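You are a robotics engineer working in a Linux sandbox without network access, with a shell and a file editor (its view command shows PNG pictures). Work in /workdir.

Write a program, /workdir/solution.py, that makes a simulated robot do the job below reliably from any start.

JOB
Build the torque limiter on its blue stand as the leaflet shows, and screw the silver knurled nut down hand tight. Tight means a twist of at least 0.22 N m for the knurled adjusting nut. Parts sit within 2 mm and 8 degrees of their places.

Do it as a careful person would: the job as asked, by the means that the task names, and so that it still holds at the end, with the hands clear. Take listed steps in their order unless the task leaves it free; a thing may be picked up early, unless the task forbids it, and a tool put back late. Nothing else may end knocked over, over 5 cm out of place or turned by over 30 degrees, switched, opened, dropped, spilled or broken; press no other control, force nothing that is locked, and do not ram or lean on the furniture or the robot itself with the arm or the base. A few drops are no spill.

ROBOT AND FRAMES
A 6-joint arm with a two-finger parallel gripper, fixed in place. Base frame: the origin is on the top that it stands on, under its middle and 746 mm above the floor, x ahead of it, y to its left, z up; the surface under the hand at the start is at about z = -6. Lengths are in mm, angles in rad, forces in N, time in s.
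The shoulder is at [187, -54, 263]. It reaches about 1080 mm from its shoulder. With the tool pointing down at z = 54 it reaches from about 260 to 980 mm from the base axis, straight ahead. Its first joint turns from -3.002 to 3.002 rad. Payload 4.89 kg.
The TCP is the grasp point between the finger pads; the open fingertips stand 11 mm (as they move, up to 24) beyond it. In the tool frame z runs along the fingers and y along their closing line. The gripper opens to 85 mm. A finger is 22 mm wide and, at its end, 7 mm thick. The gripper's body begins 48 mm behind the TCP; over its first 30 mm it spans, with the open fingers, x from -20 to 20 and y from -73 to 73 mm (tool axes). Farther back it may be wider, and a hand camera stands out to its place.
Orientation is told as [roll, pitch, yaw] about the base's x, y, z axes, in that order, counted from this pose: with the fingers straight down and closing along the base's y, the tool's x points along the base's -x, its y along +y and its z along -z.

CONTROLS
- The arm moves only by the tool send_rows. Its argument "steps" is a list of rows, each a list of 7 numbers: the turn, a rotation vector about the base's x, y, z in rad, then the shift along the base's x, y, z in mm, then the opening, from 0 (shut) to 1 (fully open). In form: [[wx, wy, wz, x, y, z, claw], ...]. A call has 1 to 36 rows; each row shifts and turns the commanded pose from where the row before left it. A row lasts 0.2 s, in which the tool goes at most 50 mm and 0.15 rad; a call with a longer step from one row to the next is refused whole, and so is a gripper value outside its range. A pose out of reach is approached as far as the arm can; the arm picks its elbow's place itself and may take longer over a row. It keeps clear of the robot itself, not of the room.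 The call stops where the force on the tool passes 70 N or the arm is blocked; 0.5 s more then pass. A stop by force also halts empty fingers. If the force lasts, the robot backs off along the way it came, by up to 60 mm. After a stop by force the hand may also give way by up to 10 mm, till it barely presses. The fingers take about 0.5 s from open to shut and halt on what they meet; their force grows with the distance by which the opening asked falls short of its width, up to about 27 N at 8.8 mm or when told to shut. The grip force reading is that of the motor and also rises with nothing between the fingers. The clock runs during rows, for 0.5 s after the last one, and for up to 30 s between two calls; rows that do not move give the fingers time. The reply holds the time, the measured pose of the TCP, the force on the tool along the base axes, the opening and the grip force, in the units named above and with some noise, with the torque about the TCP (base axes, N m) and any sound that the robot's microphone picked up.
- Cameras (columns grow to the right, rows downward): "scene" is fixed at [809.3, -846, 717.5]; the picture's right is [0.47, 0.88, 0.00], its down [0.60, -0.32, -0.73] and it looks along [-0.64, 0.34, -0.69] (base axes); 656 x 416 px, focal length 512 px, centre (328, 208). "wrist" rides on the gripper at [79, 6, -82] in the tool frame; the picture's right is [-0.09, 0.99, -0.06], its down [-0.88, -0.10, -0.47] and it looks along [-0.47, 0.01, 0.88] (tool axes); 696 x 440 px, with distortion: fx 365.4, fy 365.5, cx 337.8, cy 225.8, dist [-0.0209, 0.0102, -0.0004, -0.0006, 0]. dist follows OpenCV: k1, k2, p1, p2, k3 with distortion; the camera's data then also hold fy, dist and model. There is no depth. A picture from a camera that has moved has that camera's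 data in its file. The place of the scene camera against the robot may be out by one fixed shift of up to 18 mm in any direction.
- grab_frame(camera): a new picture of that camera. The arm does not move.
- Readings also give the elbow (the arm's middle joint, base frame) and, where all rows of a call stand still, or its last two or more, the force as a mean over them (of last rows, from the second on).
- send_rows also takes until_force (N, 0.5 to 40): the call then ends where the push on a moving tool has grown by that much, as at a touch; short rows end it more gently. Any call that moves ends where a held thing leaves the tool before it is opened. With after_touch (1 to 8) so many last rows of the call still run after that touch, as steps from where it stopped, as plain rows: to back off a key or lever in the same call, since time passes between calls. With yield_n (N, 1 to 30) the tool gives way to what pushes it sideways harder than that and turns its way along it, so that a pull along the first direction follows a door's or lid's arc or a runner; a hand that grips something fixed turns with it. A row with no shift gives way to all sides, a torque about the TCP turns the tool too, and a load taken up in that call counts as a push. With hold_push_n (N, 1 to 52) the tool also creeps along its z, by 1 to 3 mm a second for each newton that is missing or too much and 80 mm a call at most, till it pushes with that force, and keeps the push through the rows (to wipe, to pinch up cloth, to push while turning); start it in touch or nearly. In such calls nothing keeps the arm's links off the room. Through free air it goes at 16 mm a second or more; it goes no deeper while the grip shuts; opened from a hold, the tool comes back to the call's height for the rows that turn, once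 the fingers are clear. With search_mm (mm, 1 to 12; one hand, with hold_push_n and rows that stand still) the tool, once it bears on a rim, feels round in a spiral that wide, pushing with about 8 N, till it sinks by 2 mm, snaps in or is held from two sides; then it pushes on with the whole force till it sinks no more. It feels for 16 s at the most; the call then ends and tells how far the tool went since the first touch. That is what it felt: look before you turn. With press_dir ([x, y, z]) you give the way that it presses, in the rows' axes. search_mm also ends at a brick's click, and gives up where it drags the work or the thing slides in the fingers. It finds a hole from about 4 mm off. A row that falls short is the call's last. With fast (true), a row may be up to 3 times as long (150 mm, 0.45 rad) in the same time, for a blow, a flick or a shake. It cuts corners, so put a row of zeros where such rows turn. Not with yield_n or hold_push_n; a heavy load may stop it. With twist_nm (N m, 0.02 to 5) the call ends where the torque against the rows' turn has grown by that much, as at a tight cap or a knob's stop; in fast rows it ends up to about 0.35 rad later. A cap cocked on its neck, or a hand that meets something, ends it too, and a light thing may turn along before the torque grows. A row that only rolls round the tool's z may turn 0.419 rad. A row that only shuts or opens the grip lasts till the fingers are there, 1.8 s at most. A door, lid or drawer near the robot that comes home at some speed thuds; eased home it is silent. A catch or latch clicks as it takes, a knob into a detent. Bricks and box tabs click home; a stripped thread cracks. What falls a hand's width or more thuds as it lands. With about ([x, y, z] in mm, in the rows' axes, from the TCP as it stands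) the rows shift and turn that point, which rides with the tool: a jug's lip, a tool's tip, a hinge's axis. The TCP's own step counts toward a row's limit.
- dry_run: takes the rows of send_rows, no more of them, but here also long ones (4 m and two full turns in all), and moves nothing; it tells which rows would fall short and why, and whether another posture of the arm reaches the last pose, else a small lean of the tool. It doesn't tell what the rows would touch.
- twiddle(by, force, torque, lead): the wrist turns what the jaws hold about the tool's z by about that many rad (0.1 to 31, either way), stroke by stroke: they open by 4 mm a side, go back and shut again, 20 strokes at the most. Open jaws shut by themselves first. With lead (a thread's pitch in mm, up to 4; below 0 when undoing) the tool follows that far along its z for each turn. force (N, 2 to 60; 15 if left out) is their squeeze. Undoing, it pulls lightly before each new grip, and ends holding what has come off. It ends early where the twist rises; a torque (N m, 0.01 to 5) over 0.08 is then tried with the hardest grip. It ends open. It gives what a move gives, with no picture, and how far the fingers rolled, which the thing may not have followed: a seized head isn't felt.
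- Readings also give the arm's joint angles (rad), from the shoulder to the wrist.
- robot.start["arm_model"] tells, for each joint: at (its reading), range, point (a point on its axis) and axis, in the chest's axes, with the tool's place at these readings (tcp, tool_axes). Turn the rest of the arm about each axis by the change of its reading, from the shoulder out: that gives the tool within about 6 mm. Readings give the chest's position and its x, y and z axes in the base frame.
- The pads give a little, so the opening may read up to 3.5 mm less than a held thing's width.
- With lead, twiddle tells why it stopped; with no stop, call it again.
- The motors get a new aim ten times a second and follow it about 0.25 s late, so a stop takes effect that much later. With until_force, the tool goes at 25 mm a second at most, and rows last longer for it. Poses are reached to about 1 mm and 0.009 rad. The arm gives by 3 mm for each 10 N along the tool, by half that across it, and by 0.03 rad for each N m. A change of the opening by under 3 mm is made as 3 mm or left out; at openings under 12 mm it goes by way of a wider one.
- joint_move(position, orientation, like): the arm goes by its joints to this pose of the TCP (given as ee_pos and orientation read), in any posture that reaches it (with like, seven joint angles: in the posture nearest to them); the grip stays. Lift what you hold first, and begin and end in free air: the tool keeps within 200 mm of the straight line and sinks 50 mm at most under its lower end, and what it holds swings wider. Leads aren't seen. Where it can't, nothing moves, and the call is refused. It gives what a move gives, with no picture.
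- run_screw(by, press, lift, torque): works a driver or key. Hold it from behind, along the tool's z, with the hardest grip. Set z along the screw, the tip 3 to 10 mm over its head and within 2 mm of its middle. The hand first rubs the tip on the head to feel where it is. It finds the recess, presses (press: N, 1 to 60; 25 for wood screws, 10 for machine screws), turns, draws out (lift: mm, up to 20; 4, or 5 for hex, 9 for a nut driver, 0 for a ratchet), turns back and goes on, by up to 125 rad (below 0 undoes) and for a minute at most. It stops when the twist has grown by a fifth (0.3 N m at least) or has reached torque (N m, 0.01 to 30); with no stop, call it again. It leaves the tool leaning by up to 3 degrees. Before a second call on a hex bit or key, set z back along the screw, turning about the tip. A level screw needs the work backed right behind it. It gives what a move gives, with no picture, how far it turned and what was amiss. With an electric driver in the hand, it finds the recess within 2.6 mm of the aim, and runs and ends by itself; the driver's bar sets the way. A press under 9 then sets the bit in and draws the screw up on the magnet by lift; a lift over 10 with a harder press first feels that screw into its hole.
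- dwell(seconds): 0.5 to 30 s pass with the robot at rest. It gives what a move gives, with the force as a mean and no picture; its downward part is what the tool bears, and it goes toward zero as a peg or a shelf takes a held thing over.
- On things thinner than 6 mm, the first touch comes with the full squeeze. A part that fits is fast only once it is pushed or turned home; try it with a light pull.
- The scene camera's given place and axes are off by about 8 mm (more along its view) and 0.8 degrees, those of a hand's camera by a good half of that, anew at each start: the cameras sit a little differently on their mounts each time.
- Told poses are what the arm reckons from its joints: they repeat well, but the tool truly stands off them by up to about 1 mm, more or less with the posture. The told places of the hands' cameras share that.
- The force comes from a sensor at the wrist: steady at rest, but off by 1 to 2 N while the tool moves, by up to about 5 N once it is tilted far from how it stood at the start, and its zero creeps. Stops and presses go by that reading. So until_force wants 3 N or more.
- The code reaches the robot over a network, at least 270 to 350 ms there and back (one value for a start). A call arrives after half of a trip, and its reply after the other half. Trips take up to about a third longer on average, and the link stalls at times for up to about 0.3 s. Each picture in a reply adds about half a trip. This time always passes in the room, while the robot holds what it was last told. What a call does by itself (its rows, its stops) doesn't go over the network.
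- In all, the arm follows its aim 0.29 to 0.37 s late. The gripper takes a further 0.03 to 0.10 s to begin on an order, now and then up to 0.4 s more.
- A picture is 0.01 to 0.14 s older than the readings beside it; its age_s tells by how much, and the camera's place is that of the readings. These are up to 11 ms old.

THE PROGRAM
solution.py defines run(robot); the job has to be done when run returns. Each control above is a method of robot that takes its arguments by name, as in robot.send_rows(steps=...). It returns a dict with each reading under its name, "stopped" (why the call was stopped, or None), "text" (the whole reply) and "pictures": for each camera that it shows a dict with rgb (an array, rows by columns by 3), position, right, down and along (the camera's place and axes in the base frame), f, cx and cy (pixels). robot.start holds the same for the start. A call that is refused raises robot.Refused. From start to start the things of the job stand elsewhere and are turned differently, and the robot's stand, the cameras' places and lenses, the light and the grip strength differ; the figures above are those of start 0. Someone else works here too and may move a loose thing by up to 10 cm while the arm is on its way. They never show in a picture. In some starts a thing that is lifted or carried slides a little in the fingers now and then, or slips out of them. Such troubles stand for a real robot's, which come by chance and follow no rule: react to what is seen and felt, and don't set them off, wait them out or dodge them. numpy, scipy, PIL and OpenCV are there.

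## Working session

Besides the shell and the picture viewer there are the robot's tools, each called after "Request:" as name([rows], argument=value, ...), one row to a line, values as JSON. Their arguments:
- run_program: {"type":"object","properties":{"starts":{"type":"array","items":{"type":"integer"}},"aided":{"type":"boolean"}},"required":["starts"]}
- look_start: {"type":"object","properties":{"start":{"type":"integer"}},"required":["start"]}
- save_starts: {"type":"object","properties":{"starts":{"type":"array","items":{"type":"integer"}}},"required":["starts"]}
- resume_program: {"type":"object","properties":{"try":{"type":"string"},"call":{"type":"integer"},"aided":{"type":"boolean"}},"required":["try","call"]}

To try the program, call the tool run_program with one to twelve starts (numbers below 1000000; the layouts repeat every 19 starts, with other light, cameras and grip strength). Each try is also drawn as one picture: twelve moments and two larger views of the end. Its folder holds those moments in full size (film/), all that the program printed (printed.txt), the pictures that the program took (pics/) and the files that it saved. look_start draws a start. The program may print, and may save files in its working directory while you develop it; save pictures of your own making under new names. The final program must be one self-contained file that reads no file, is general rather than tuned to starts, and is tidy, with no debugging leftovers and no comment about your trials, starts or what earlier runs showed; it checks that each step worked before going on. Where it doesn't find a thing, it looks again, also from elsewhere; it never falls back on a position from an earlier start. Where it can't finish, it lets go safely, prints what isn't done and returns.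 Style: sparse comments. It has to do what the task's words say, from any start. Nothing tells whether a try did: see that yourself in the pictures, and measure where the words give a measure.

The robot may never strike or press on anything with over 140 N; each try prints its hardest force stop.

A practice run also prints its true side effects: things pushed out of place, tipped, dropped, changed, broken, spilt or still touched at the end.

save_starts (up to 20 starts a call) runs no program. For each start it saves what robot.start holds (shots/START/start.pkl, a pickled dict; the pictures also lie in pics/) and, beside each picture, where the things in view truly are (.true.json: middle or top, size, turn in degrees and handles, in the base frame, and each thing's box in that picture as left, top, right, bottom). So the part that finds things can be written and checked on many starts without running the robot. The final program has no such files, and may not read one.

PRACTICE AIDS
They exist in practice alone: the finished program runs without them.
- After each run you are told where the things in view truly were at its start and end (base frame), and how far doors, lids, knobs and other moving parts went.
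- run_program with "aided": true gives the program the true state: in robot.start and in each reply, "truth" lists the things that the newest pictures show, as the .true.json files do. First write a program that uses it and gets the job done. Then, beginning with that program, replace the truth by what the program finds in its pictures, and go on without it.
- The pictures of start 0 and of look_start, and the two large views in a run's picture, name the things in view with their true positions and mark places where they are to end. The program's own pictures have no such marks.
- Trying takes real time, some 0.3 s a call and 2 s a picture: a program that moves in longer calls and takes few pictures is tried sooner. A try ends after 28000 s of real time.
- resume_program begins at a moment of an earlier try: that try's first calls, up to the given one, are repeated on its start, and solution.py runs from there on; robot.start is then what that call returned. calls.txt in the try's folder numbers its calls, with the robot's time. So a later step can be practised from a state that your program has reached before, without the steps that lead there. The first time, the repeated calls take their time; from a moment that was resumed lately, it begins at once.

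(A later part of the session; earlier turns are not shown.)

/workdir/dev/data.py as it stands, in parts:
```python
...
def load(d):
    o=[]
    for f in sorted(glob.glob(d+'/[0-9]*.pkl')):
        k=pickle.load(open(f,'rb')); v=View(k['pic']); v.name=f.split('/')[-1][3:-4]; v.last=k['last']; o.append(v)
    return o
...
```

Request:
run_program(starts=[290,291,292,293,294,295,296,297,298,299])

```text
start 290: the program ran to its end; ended at 665 s after 257 calls; force stops 0; side effects: none; picture: runs/049_start290/film.png
truly, at the start (base frame, mm): limiter stand middle [871.0, -79.0, 33.0], turned -160.0 degrees; friction lining middle [710.0, 31.0, 20.0], turned 179.0 degrees; bronze centre bush middle [619.0, -135.0, 21.0], turned -164.0 degrees; plate sprocket middle [708.0, -55.0, 21.0], turned 167.0 degrees; friction lining middle [623.0, -51.0, 20.0], turned -170.0 degrees; pressure plate middle [703.0, -139.0, 21.0], turned 21.0 degrees; knurled adjusting nut middle [893.0, -190.0, 3.0], turned -145.0 degrees; wooden mallet middle [466.0, 164.0, 24.0], turned 78.0 degrees; lid middle [211.0, 236.0, 153.0], turned 39.0 degrees; limiter leaflet middle [764.0, 195.0, 120.0], turned -8.0 degrees; bench oil can middle [211.0, 236.0, 79.0], turned 39.0 degrees; parts board middle [665.0, -53.0, 9.0], turned -3.0 degrees
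truly, at the end (base frame, mm): limiter stand middle [870.0, -79.0, 33.0], turned -160.0 degrees; plate sprocket middle [870.0, -78.0, 49.0], turned 160.0 degrees; friction lining middle [870.0, -79.0, 54.0], turned -171.0 degrees; pressure plate middle [870.0, -78.0, 58.0], turned 21.0 degrees; knurled adjusting nut middle [870.0, -79.0, 69.0], turned 39.0 degrees; coupling stand middle [1071.0, -107.0, 47.0], turned -17.0 degrees; parts board middle [665.0, -53.0, 9.0], turned -3.0 degrees; limiter leaflet middle [764.0, 195.0, 120.0], turned -8.0 degrees; upper coupling hub middle [1258.0, -142.0, 24.0], turned -5.0 degrees; new spider middle [1251.0, -222.0, 15.0], turned -5.0 degrees
The torque limiter is built and its nut is tight.

start 291: the program ran to its end; ended at 634 s after 244 calls; force stops 0; side effects: none; picture: runs/049_start291/film.png
truly, at the start (base frame, mm): limiter stand middle [618.0, -668.0, 40.0], turned 24.0 degrees; friction lining middle [568.0, -528.0, 26.0], turned -86.0 degrees; bronze centre bush middle [359.0, -523.0, 27.0], turned -78.0 degrees; plate sprocket middle [483.0, -567.0, 27.0], turned 119.0 degrees; friction lining middle [399.0, -606.0, 26.0], turned 123.0 degrees; pressure plate middle [444.0, -483.0, 27.0], turned 163.0 degrees; knurled adjusting nut middle [646.0, -532.0, 8.0], turned 145.0 degrees
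truly, at the end (base frame, mm): limiter stand middle [618.0, -668.0, 40.0], turned 25.0 degrees; friction lining middle [618.0, -668.0, 63.0], turned -90.0 degrees; plate sprocket middle [618.0, -668.0, 58.0], turned 125.0 degrees; pressure plate middle [619.0, -668.0, 68.0], turned -156.0 degrees; knurled adjusting nut middle [618.0, -668.0, 80.0], turned -80.0 degrees; coupling stand middle [774.0, -818.0, 50.0], turned -49.0 degrees; parts board middle [463.0, -524.0, 13.0], turned -64.0 degrees; limiter leaflet middle [737.0, -405.0, 129.0], turned -44.0 degrees; new spider middle [838.0, -1004.0, 18.0], turned -44.0 degrees
The torque limiter is built and its nut is tight.

start 292: the program ran to its end; ended at 730 s after 294 calls; force stops 0; side effects: none; picture: runs/049_start292/film.png
truly, at the start (base frame, mm): limiter stand middle [226.0, 462.0, 35.0], turned -113.0 degrees; friction lining middle [164.0, 634.0, 22.0], turned 75.0 degrees; bronze centre bush middle [181.0, 719.0, 23.0], turned -116.0 degrees; plate sprocket middle [251.0, 618.0, 23.0], turned 64.0 degrees; friction lining middle [267.0, 704.0, 22.0], turned -97.0 degrees; pressure plate middle [338.0, 604.0, 23.0], turned 86.0 degrees; knurled adjusting nut middle [242.0, 817.0, 5.0], turned -43.0 degrees
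truly, at the end (base frame, mm): limiter stand middle [225.0, 461.0, 35.0], turned -113.0 degrees; friction lining middle [225.0, 461.0, 57.0], turned 55.0 degrees; plate sprocket middle [226.0, 462.0, 52.0], turned 48.0 degrees; pressure plate middle [225.0, 461.0, 62.0], turned 65.0 degrees; knurled adjusting nut middle [225.0, 461.0, 73.0], turned -101.0 degrees; coupling stand middle [276.0, 273.0, 47.0], turned -81.0 degrees; parts board middle [259.0, 661.0, 10.0], turned -100.0 degrees; limiter leaflet middle [533.0, 603.0, 132.0], turned -93.0 degrees; upper coupling hub middle [278.0, 101.0, 28.0], turned -89.0 degrees; new spider middle [193.0, 99.0, 17.0], turned -89.0 degrees; parts board middle [236.0, 55.0, 7.0], turned -89.0 degrees
The nut has to be taken again: stopped in row 3: the held thing left the tool; the commanded pose is now the measured one
The nut has to be taken again: stopped in row 5: the held thing left the tool; the commanded pose is now the measured one
The torque limiter is built and its nut is tight.

start 293: the program ran to its end; ended at 730 s after 268 calls; force stops 0; side effects: none; picture: runs/049_start293/film.png
truly, at the start (base frame, mm): limiter stand middle [641.0, -550.0, 32.0], turned 37.0 degrees; friction lining middle [373.0, -602.0, 18.0], turned -50.0 degrees; bronze centre bush middle [315.0, -531.0, 19.0], turned 125.0 degrees; plate sprocket middle [444.0, -546.0, 19.0], turned -66.0 degrees; friction lining middle [516.0, -486.0, 18.0], turned -57.0 degrees; pressure plate middle [386.0, -474.0, 19.0], turned -25.0 degrees; knurled adjusting nut middle [350.0, -386.0, 0.0], turned -135.0 degrees; parts board middle [415.0, -509.0, 6.0], turned -51.0 degrees
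truly, at the end (base frame, mm): limiter stand middle [640.0, -550.0, 32.0], turned 37.0 degrees; plate sprocket middle [641.0, -551.0, 50.0], turned -64.0 degrees; friction lining middle [641.0, -550.0, 55.0], turned -65.0 degrees; pressure plate middle [641.0, -550.0, 60.0], turned 37.0 degrees; knurled adjusting nut middle [640.0, -550.0, 71.0], turned 177.0 degrees; coupling stand middle [812.0, -622.0, 42.0], turned -42.0 degrees; parts board middle [414.0, -509.0, 6.0], turned -51.0 degrees; limiter leaflet middle [724.0, -257.0, 115.0], turned -37.0 degrees; upper coupling hub middle [899.0, -771.0, 21.0], turned -38.0 degrees; coupling leaflet middle [1052.0, -522.0, 115.0], turned -38.0 degrees; parts board middle [908.0, -833.0, 2.0], turned -38.0 degrees; scrap tray middle [1010.0, -704.0, 4.0], turned -38.0 degrees
The nut has to be taken again: it isn't between the fingers
The torque limiter is built and its nut is tight.

start 294: the program ran to its end; ended at 742 s after 266 calls; force stops 0; side effects: none; picture: runs/049_start294/film.png
truly, at the start (base frame, mm): limiter stand middle [137.0, 867.0, 33.0], turned -140.0 degrees; friction lining middle [228.0, 662.0, 20.0], turned -86.0 degrees; bronze centre bush middle [218.0, 573.0, 21.0], turned 81.0 degrees; plate sprocket middle [140.0, 674.0, 21.0], turned -93.0 degrees; friction lining middle [52.0, 685.0, 20.0], turned -83.0 degrees; pressure plate middle [128.0, 584.0, 21.0], turned 128.0 degrees; knurled adjusting nut middle [319.0, 648.0, 2.0], turned 33.0 degrees; parts board middle [134.0, 628.0, 7.0], turned 83.0 degrees; wooden mallet middle [-84.0, 458.0, 26.0], turned -178.0 degrees
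truly, at the end (base frame, mm): limiter stand middle [109.0, 878.0, 33.0], turned -141.0 degrees; friction lining middle [108.0, 878.0, 56.0], turned -76.0 degrees; plate sprocket middle [109.0, 878.0, 51.0], turned -101.0 degrees; pressure plate middle [109.0, 878.0, 61.0], turned -142.0 degrees; knurled adjusting nut middle [109.0, 878.0, 72.0], turned -31.0 degrees; coupling stand middle [212.0, 1030.0, 45.0], turned 122.0 degrees; limiter leaflet middle [-114.0, 758.0, 132.0], turned 82.0 degrees; parts board middle [133.0, 628.0, 7.0], turned 83.0 degrees; coupling leaflet middle [-53.0, 1224.0, 132.0], turned 82.0 degrees; new spider middle [331.0, 1164.0, 15.0], turned 69.0 degrees; parts board middle [306.0, 1224.0, 4.0], turned 69.0 degrees
The stand has to be measured again: the pictures of the stand don't agree
The torque limiter is built and its nut is tight.

start 295: the program ran to its end; ended at 714 s after 255 calls; force stops 0; side effects: none; picture: runs/049_start295/film.png
truly, at the start (base frame, mm): limiter stand middle [494.0, -107.0, 35.0], turned 158.0 degrees; friction lining middle [633.0, -37.0, 22.0], turned 39.0 degrees; bronze centre bush middle [701.0, 14.0, 23.0], turned 39.0 degrees; plate sprocket middle [684.0, -104.0, 23.0], turned -128.0 degrees; friction lining middle [734.0, -173.0, 22.0], turned 42.0 degrees; pressure plate middle [751.0, -53.0, 23.0], turned 70.0 degrees; knurled adjusting nut middle [617.0, -268.0, 5.0], turned 13.0 degrees; parts board middle [717.0, -78.0, 10.0], turned -143.0 degrees; coupling stand middle [302.0, -219.0, 46.0], turned -168.0 degrees
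truly, at the end (base frame, mm): limiter stand middle [493.0, -106.0, 35.0], turned 158.0 degrees; friction lining middle [493.0, -106.0, 55.0], turned 32.0 degrees; plate sprocket middle [493.0, -106.0, 51.0], turned -142.0 degrees; pressure plate middle [493.0, -106.0, 60.0], turned -22.0 degrees; knurled adjusting nut middle [493.0, -106.0, 70.0], turned 138.0 degrees; coupling stand middle [302.0, -219.0, 46.0], turned -168.0 degrees; parts board middle [717.0, -79.0, 10.0], turned -143.0 degrees; limiter leaflet middle [703.0, -417.0, 131.0], turned -169.0 degrees; upper coupling hub middle [144.0, -250.0, 28.0], turned -168.0 degrees; new spider middle [126.0, -170.0, 17.0], turned -168.0 degrees
The torque limiter is built and its nut is tight.

start 296: the program ran to its end; ended at 638 s after 253 calls; force stops 0; side effects: none; picture: runs/049_start296/film.png
truly, at the start (base frame, mm): limiter stand middle [571.0, -236.0, 35.0], turned 67.0 degrees; friction lining middle [719.0, -135.0, 21.0], turned 16.0 degrees; bronze centre bush middle [808.0, -131.0, 22.0], turned 0.0 degrees; plate sprocket middle [721.0, -222.0, 22.0], turned 172.0 degrees; friction lining middle [724.0, -315.0, 21.0], turned 156.0 degrees; pressure plate middle [811.0, -220.0, 22.0], turned 19.0 degrees; knurled adjusting nut middle [909.0, -219.0, 3.0], turned 101.0 degrees; coupling stand middle [374.0, -281.0, 44.0], turned 176.0 degrees; coupling leaflet middle [259.0, -571.0, 130.0], turned -174.0 degrees; upper coupling hub middle [193.0, -285.0, 26.0], turned -174.0 degrees; scrap tray middle [161.0, -412.0, 8.0], turned -174.0 degrees; new spider middle [184.0, -202.0, 15.0], turned -174.0 degrees; parts board middle [144.0, -248.0, 5.0], turned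 -174.0 degrees; limiter leaflet middle [731.0, -494.0, 130.0], turned -173.0 degrees
truly, at the end (base frame, mm): limiter stand middle [570.0, -236.0, 35.0], turned 67.0 degrees; friction lining middle [571.0, -236.0, 57.0], turned 2.0 degrees; plate sprocket middle [571.0, -236.0, 52.0], turned 147.0 degrees; pressure plate middle [570.0, -236.0, 62.0], turned 68.0 degrees; knurled adjusting nut middle [570.0, -236.0, 73.0], turned -86.0 degrees; coupling stand middle [374.0, -281.0, 44.0], turned 176.0 degrees; parts board middle [767.0, -221.0, 9.0], turned -178.0 degrees; limiter leaflet middle [731.0, -494.0, 130.0], turned -173.0 degrees; upper coupling hub middle [193.0, -285.0, 26.0], turned -174.0 degrees; new spider middle [184.0, -202.0, 15.0], turned -174.0 degrees
The torque limiter is built and its nut is tight.

start 297: the program ran to its end; ended at 645 s after 252 calls; force stops 0; side effects: none; picture: runs/049_start297/film.png
truly, at the start (base frame, mm): limiter stand middle [471.0, -107.0, 31.0], turned -40.0 degrees; friction lining middle [672.0, -191.0, 18.0], turned 170.0 degrees; bronze centre bush middle [767.0, -22.0, 19.0], turned 171.0 degrees; plate sprocket middle [676.0, -106.0, 19.0], turned 18.0 degrees; friction lining middle [764.0, -110.0, 18.0], turned 175.0 degrees; pressure plate middle [680.0, -19.0, 19.0], turned -149.0 degrees; knurled adjusting nut middle [546.0, -317.0, 1.0], turned 96.0 degrees; parts board middle [720.0, -107.0, 6.0], turned 178.0 degrees
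truly, at the end (base frame, mm): limiter stand middle [469.0, -106.0, 31.0], turned -40.0 degrees; friction lining middle [470.0, -106.0, 53.0], turned 173.0 degrees; plate sprocket middle [470.0, -106.0, 48.0], turned 0.0 degrees; pressure plate middle [470.0, -106.0, 58.0], turned 140.0 degrees; knurled adjusting nut middle [469.0, -106.0, 68.0], turned 29.0 degrees; coupling stand middle [298.0, -268.0, 44.0], turned 175.0 degrees; parts board middle [720.0, -108.0, 6.0], turned 178.0 degrees; limiter leaflet middle [664.0, -461.0, 122.0], turned -168.0 degrees; new spider middle [103.0, -198.0, 13.0], turned -171.0 degrees
The torque limiter is built and its nut is tight.

start 298: the program ran to its end; ended at 666 s after 253 calls; force stops 0; side effects: none; picture: runs/049_start298/film.png
truly, at the start (base frame, mm): limiter stand middle [542.0, -157.0, 38.0], turned -26.0 degrees; friction lining middle [692.0, -31.0, 24.0], turned 14.0 degrees; bronze centre bush middle [787.0, -6.0, 25.0], turned -163.0 degrees; plate sprocket middle [716.0, -123.0, 25.0], turned -161.0 degrees; friction lining middle [809.0, -101.0, 24.0], turned 7.0 degrees; pressure plate middle [738.0, -221.0, 25.0], turned 52.0 degrees; knurled adjusting nut middle [828.0, 18.0, 17.0], turned 90.0 degrees; parts board middle [763.0, -112.0, 10.0], turned -166.0 degrees
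truly, at the end (base frame, mm): limiter stand middle [541.0, -157.0, 38.0], turned -26.0 degrees; friction lining middle [541.0, -158.0, 63.0], turned -1.0 degrees; plate sprocket middle [541.0, -157.0, 57.0], turned 173.0 degrees; pressure plate middle [541.0, -157.0, 68.0], turned -26.0 degrees; knurled adjusting nut middle [541.0, -157.0, 80.0], turned 62.0 degrees; coupling stand middle [340.0, -197.0, 44.0], turned -172.0 degrees; parts board middle [763.0, -113.0, 10.0], turned -166.0 degrees; limiter leaflet middle [721.0, -401.0, 134.0], turned -169.0 degrees; upper coupling hub middle [181.0, -235.0, 24.0], turned -168.0 degrees; new spider middle [165.0, -158.0, 15.0], turned -168.0 degrees
The torque limiter is built and its nut is tight.

start 299: the program ran to its end; ended at 662 s after 247 calls; force stops 0; side effects: none; picture: runs/049_start299/film.png
truly, at the start (base frame, mm): limiter stand middle [878.0, 127.0, 32.0], turned -79.0 degrees; friction lining middle [711.0, -132.0, 18.0], turned -11.0 degrees; bronze centre bush middle [617.0, -132.0, 19.0], turned -177.0 degrees; plate sprocket middle [712.0, -38.0, 19.0], turned 2.0 degrees; friction lining middle [618.0, -38.0, 18.0], turned 11.0 degrees; pressure plate middle [711.0, 56.0, 19.0], turned 57.0 degrees; knurled adjusting nut middle [551.0, 54.0, 3.0], turned -17.0 degrees; parts board middle [665.0, -38.0, 5.0], turned 0.0 degrees
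truly, at the end (base frame, mm): limiter stand middle [878.0, 127.0, 32.0], turned -80.0 degrees; plate sprocket middle [877.0, 127.0, 50.0], turned 1.0 degrees; friction lining middle [878.0, 127.0, 56.0], turned 23.0 degrees; pressure plate middle [877.0, 126.0, 61.0], turned 100.0 degrees; knurled adjusting nut middle [878.0, 127.0, 72.0], turned 74.0 degrees; coupling stand middle [1054.0, 83.0, 42.0], turned 7.0 degrees; limiter leaflet middle [732.0, 324.0, 115.0], turned 15.0 degrees; parts board middle [665.0, -38.0, 5.0], turned -1.0 degrees; upper coupling hub middle [1228.0, 121.0, 22.0], turned 10.0 degrees; coupling leaflet middle [1149.0, 400.0, 115.0], turned 10.0 degrees; new spider middle [1243.0, 32.0, 12.0], turned 10.0 degrees; scrap tray middle [1256.0, 247.0, 3.0], turned 10.0 degrees
The torque limiter is built and its nut is tight.
```

View /workdir/runs/049_start294/film.png

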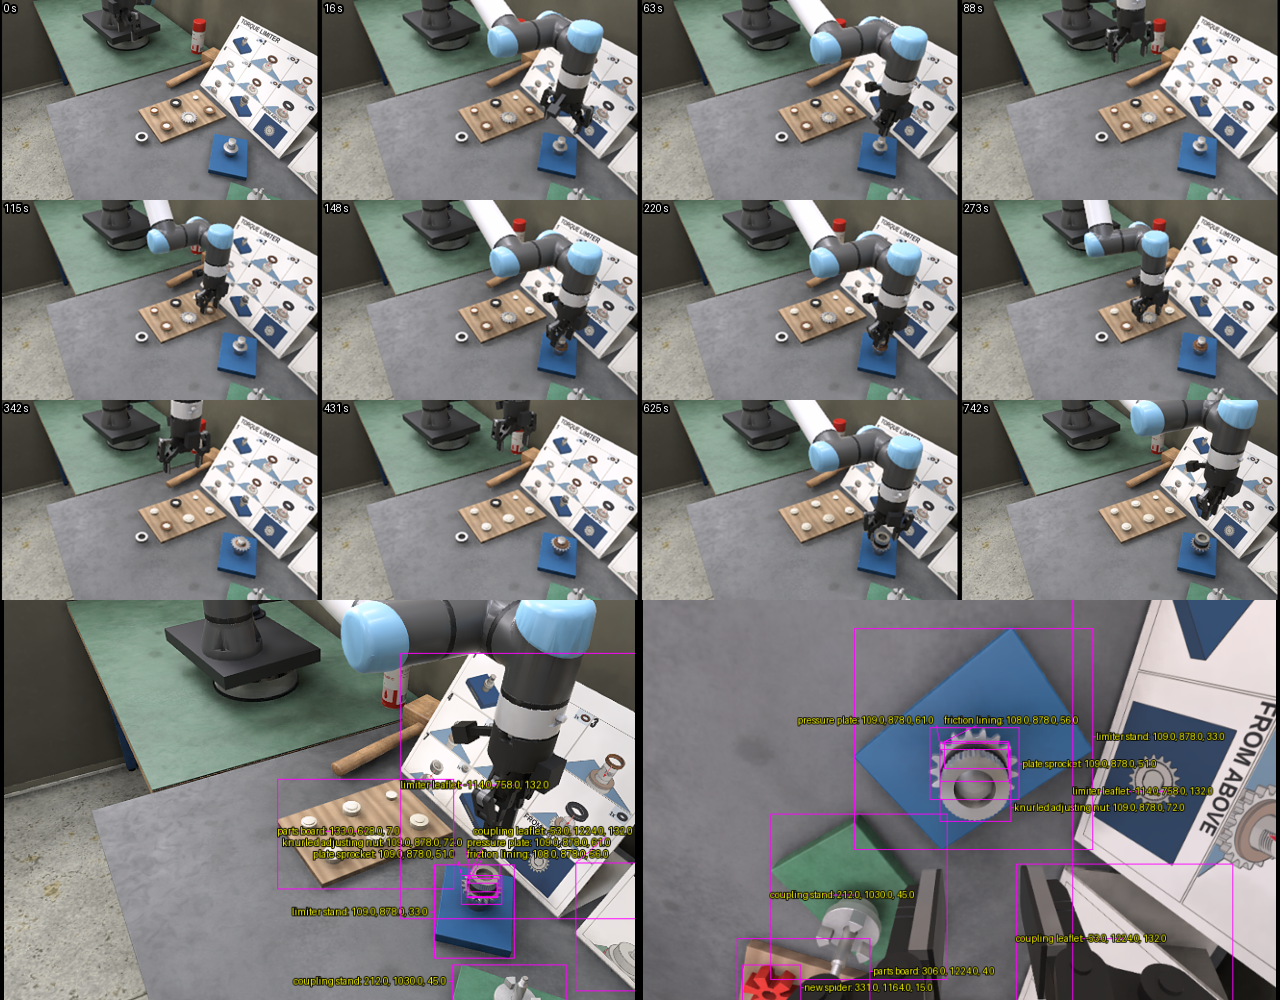

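View /workdir/runs/049_start292/film.png

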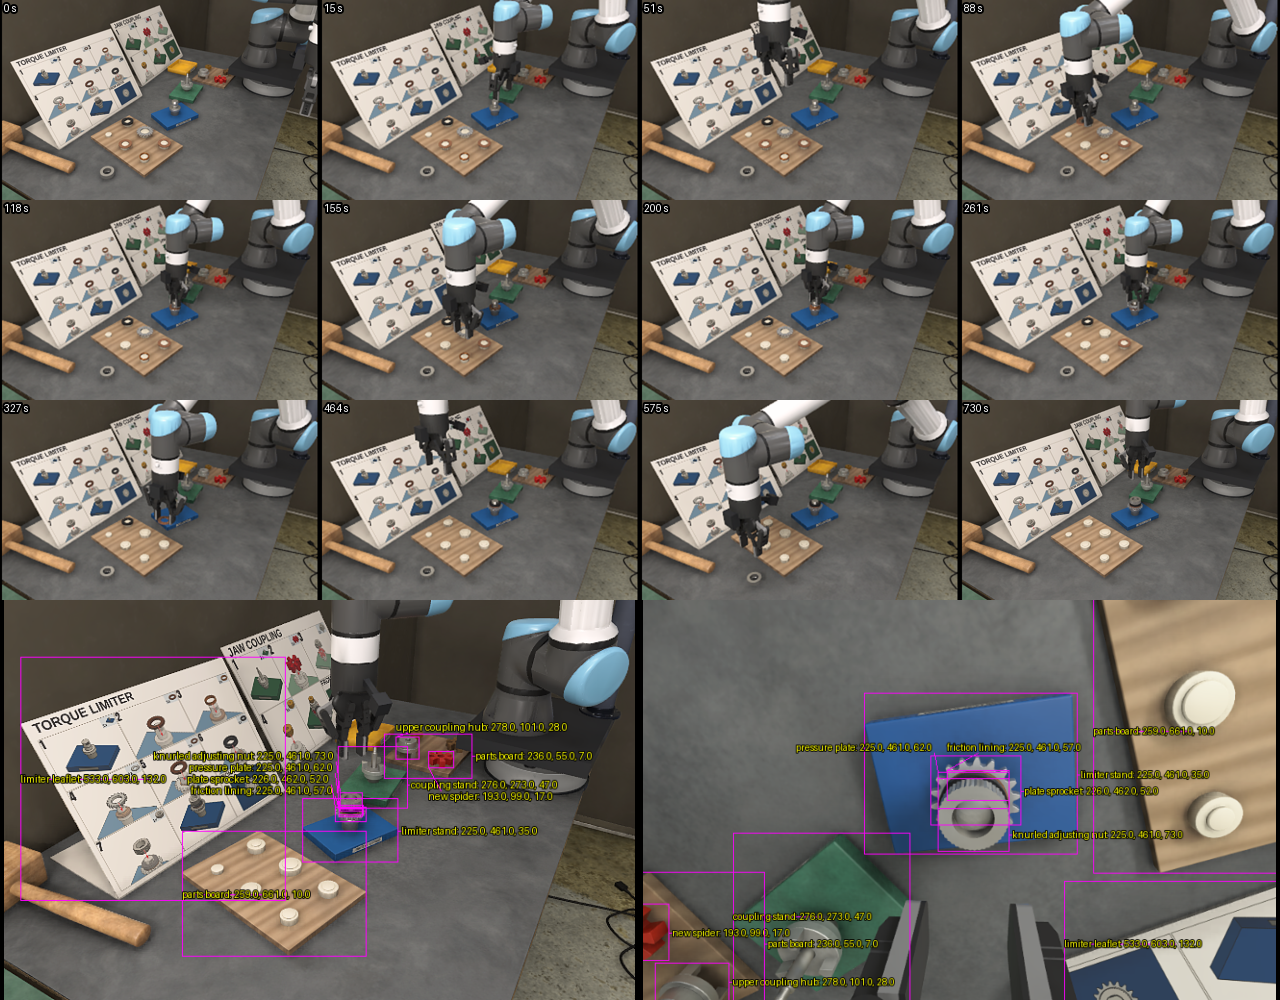

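```bash
cd /workdir && ls runs/049_start294 runs/049_start294/pics | head -40; head -30 runs/049_start294/calls.txt | cut -c1-260; echo ...; for s in 290 291 292 293 294 295 296 297 298 299; do echo "== $s"; grep -iE "left the tool|thud|crack|twist|torque" runs/049_start$s/calls.txt | tail -4 | cut -c1-240; done
```

```text
runs/049_start294:
calls.txt
film
film.png
pics
printed.txt
solution.py

runs/049_start294/pics:
000_scene.json
000_scene.png
000_wrist.json
000_wrist.png
001_wrist.json
001_wrist.png
002_scene.json
002_scene.png
003_scene.json
003_scene.png
007_wrist.json
007_wrist.png
009_wrist.json
009_wrist.png
012_wrist.json
012_wrist.png
014_wrist.json
014_wrist.png
017_wrist.json
017_wrist.png
018_scene.json
018_scene.png
022_wrist.json
022_wrist.png
024_wrist.json
024_wrist.png
027_wrist.json
027_wrist.png
029_wrist.json
029_wrist.png
032_wrist.json
1 0.2 s grab_frame
2 0.8 s grab_frame
3 1.3 s grab_frame
4 3.4 s send_rows
5 7.4 s send_rows
6 7.9 s grab_frame
7 10.9 s send_rows
8 11.3 s grab_frame
9 15.7 s send_rows
10 16.1 s grab_frame
11 20.4 s send_rows
12 20.7 s grab_frame
13 25.0 s send_rows
14 25.4 s grab_frame
15 29.7 s grab_frame
16 32.7 s send_rows
17 36.8 s send_rows
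18 37.1 s grab_frame
19 40.4 s send_rows
20 40.9 s grab_frame
21 45.1 s send_rows
22 45.6 s grab_frame
23 49.8 s send_rows
24 50.1 s grab_frame
25 54.3 s send_rows
26 54.8 s grab_frame
27 62.8 s send_rows
28 64.0 s send_rows
29 65.2 s send_rows
30 66.5 s send_rows
...
== 290
== 291
== 292
== 293
== 294
== 295
== 296
== 297
== 298
== 299
```

```bash
cd /workdir/runs/049_start294 && python - <<'E'
import json,cv2,numpy as np
ims=[]
for n in ['007','009','012','014','017']:
    try:
        d=json.load(open(f'pics/{n}_wrist.json'))
        print(n,np.round(d['position']))
        ims.append(cv2.resize(cv2.imread(f'pics/{n}_wrist.png'),None,fx=.45,fy=.45))
    except Exception as e: print(n,e)
cv2.imwrite('/tmp/chk294.png',np.hstack(ims))
E
cat printed.txt; cd /workdir; grep -n -iE "tight|torque" solution.py
```

```text
007 [131. 780. 387.]
009 [131. 768. 288.]
012 [184. 881. 201.]
014 [134. 803. 201.]
017 [ 97. 888. 201.]
The stand has to be measured again: the pictures of the stand don't agree
The torque limiter is built and its nut is tight.
1:"""Builds the torque limiter on its blue stand and screws the knurled nut down hand tight."""
1011:        if ring.name == "plate":  # it sits tight on its peg, so it is eased off
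1166:            stop = hand.twiddle(by=10, force=20, torque=twist, lead=THREAD_PITCH * self.scale)
1167:            if "torque asked" in stop or "nothing" in stop:
1169:        return "torque asked" in stop
1223:        print("The torque limiter is built and its nut is tight.")
```

View /tmp/chk294.png

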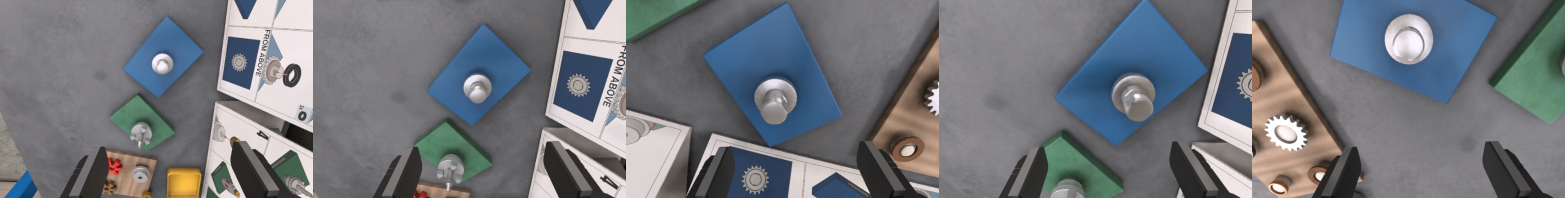

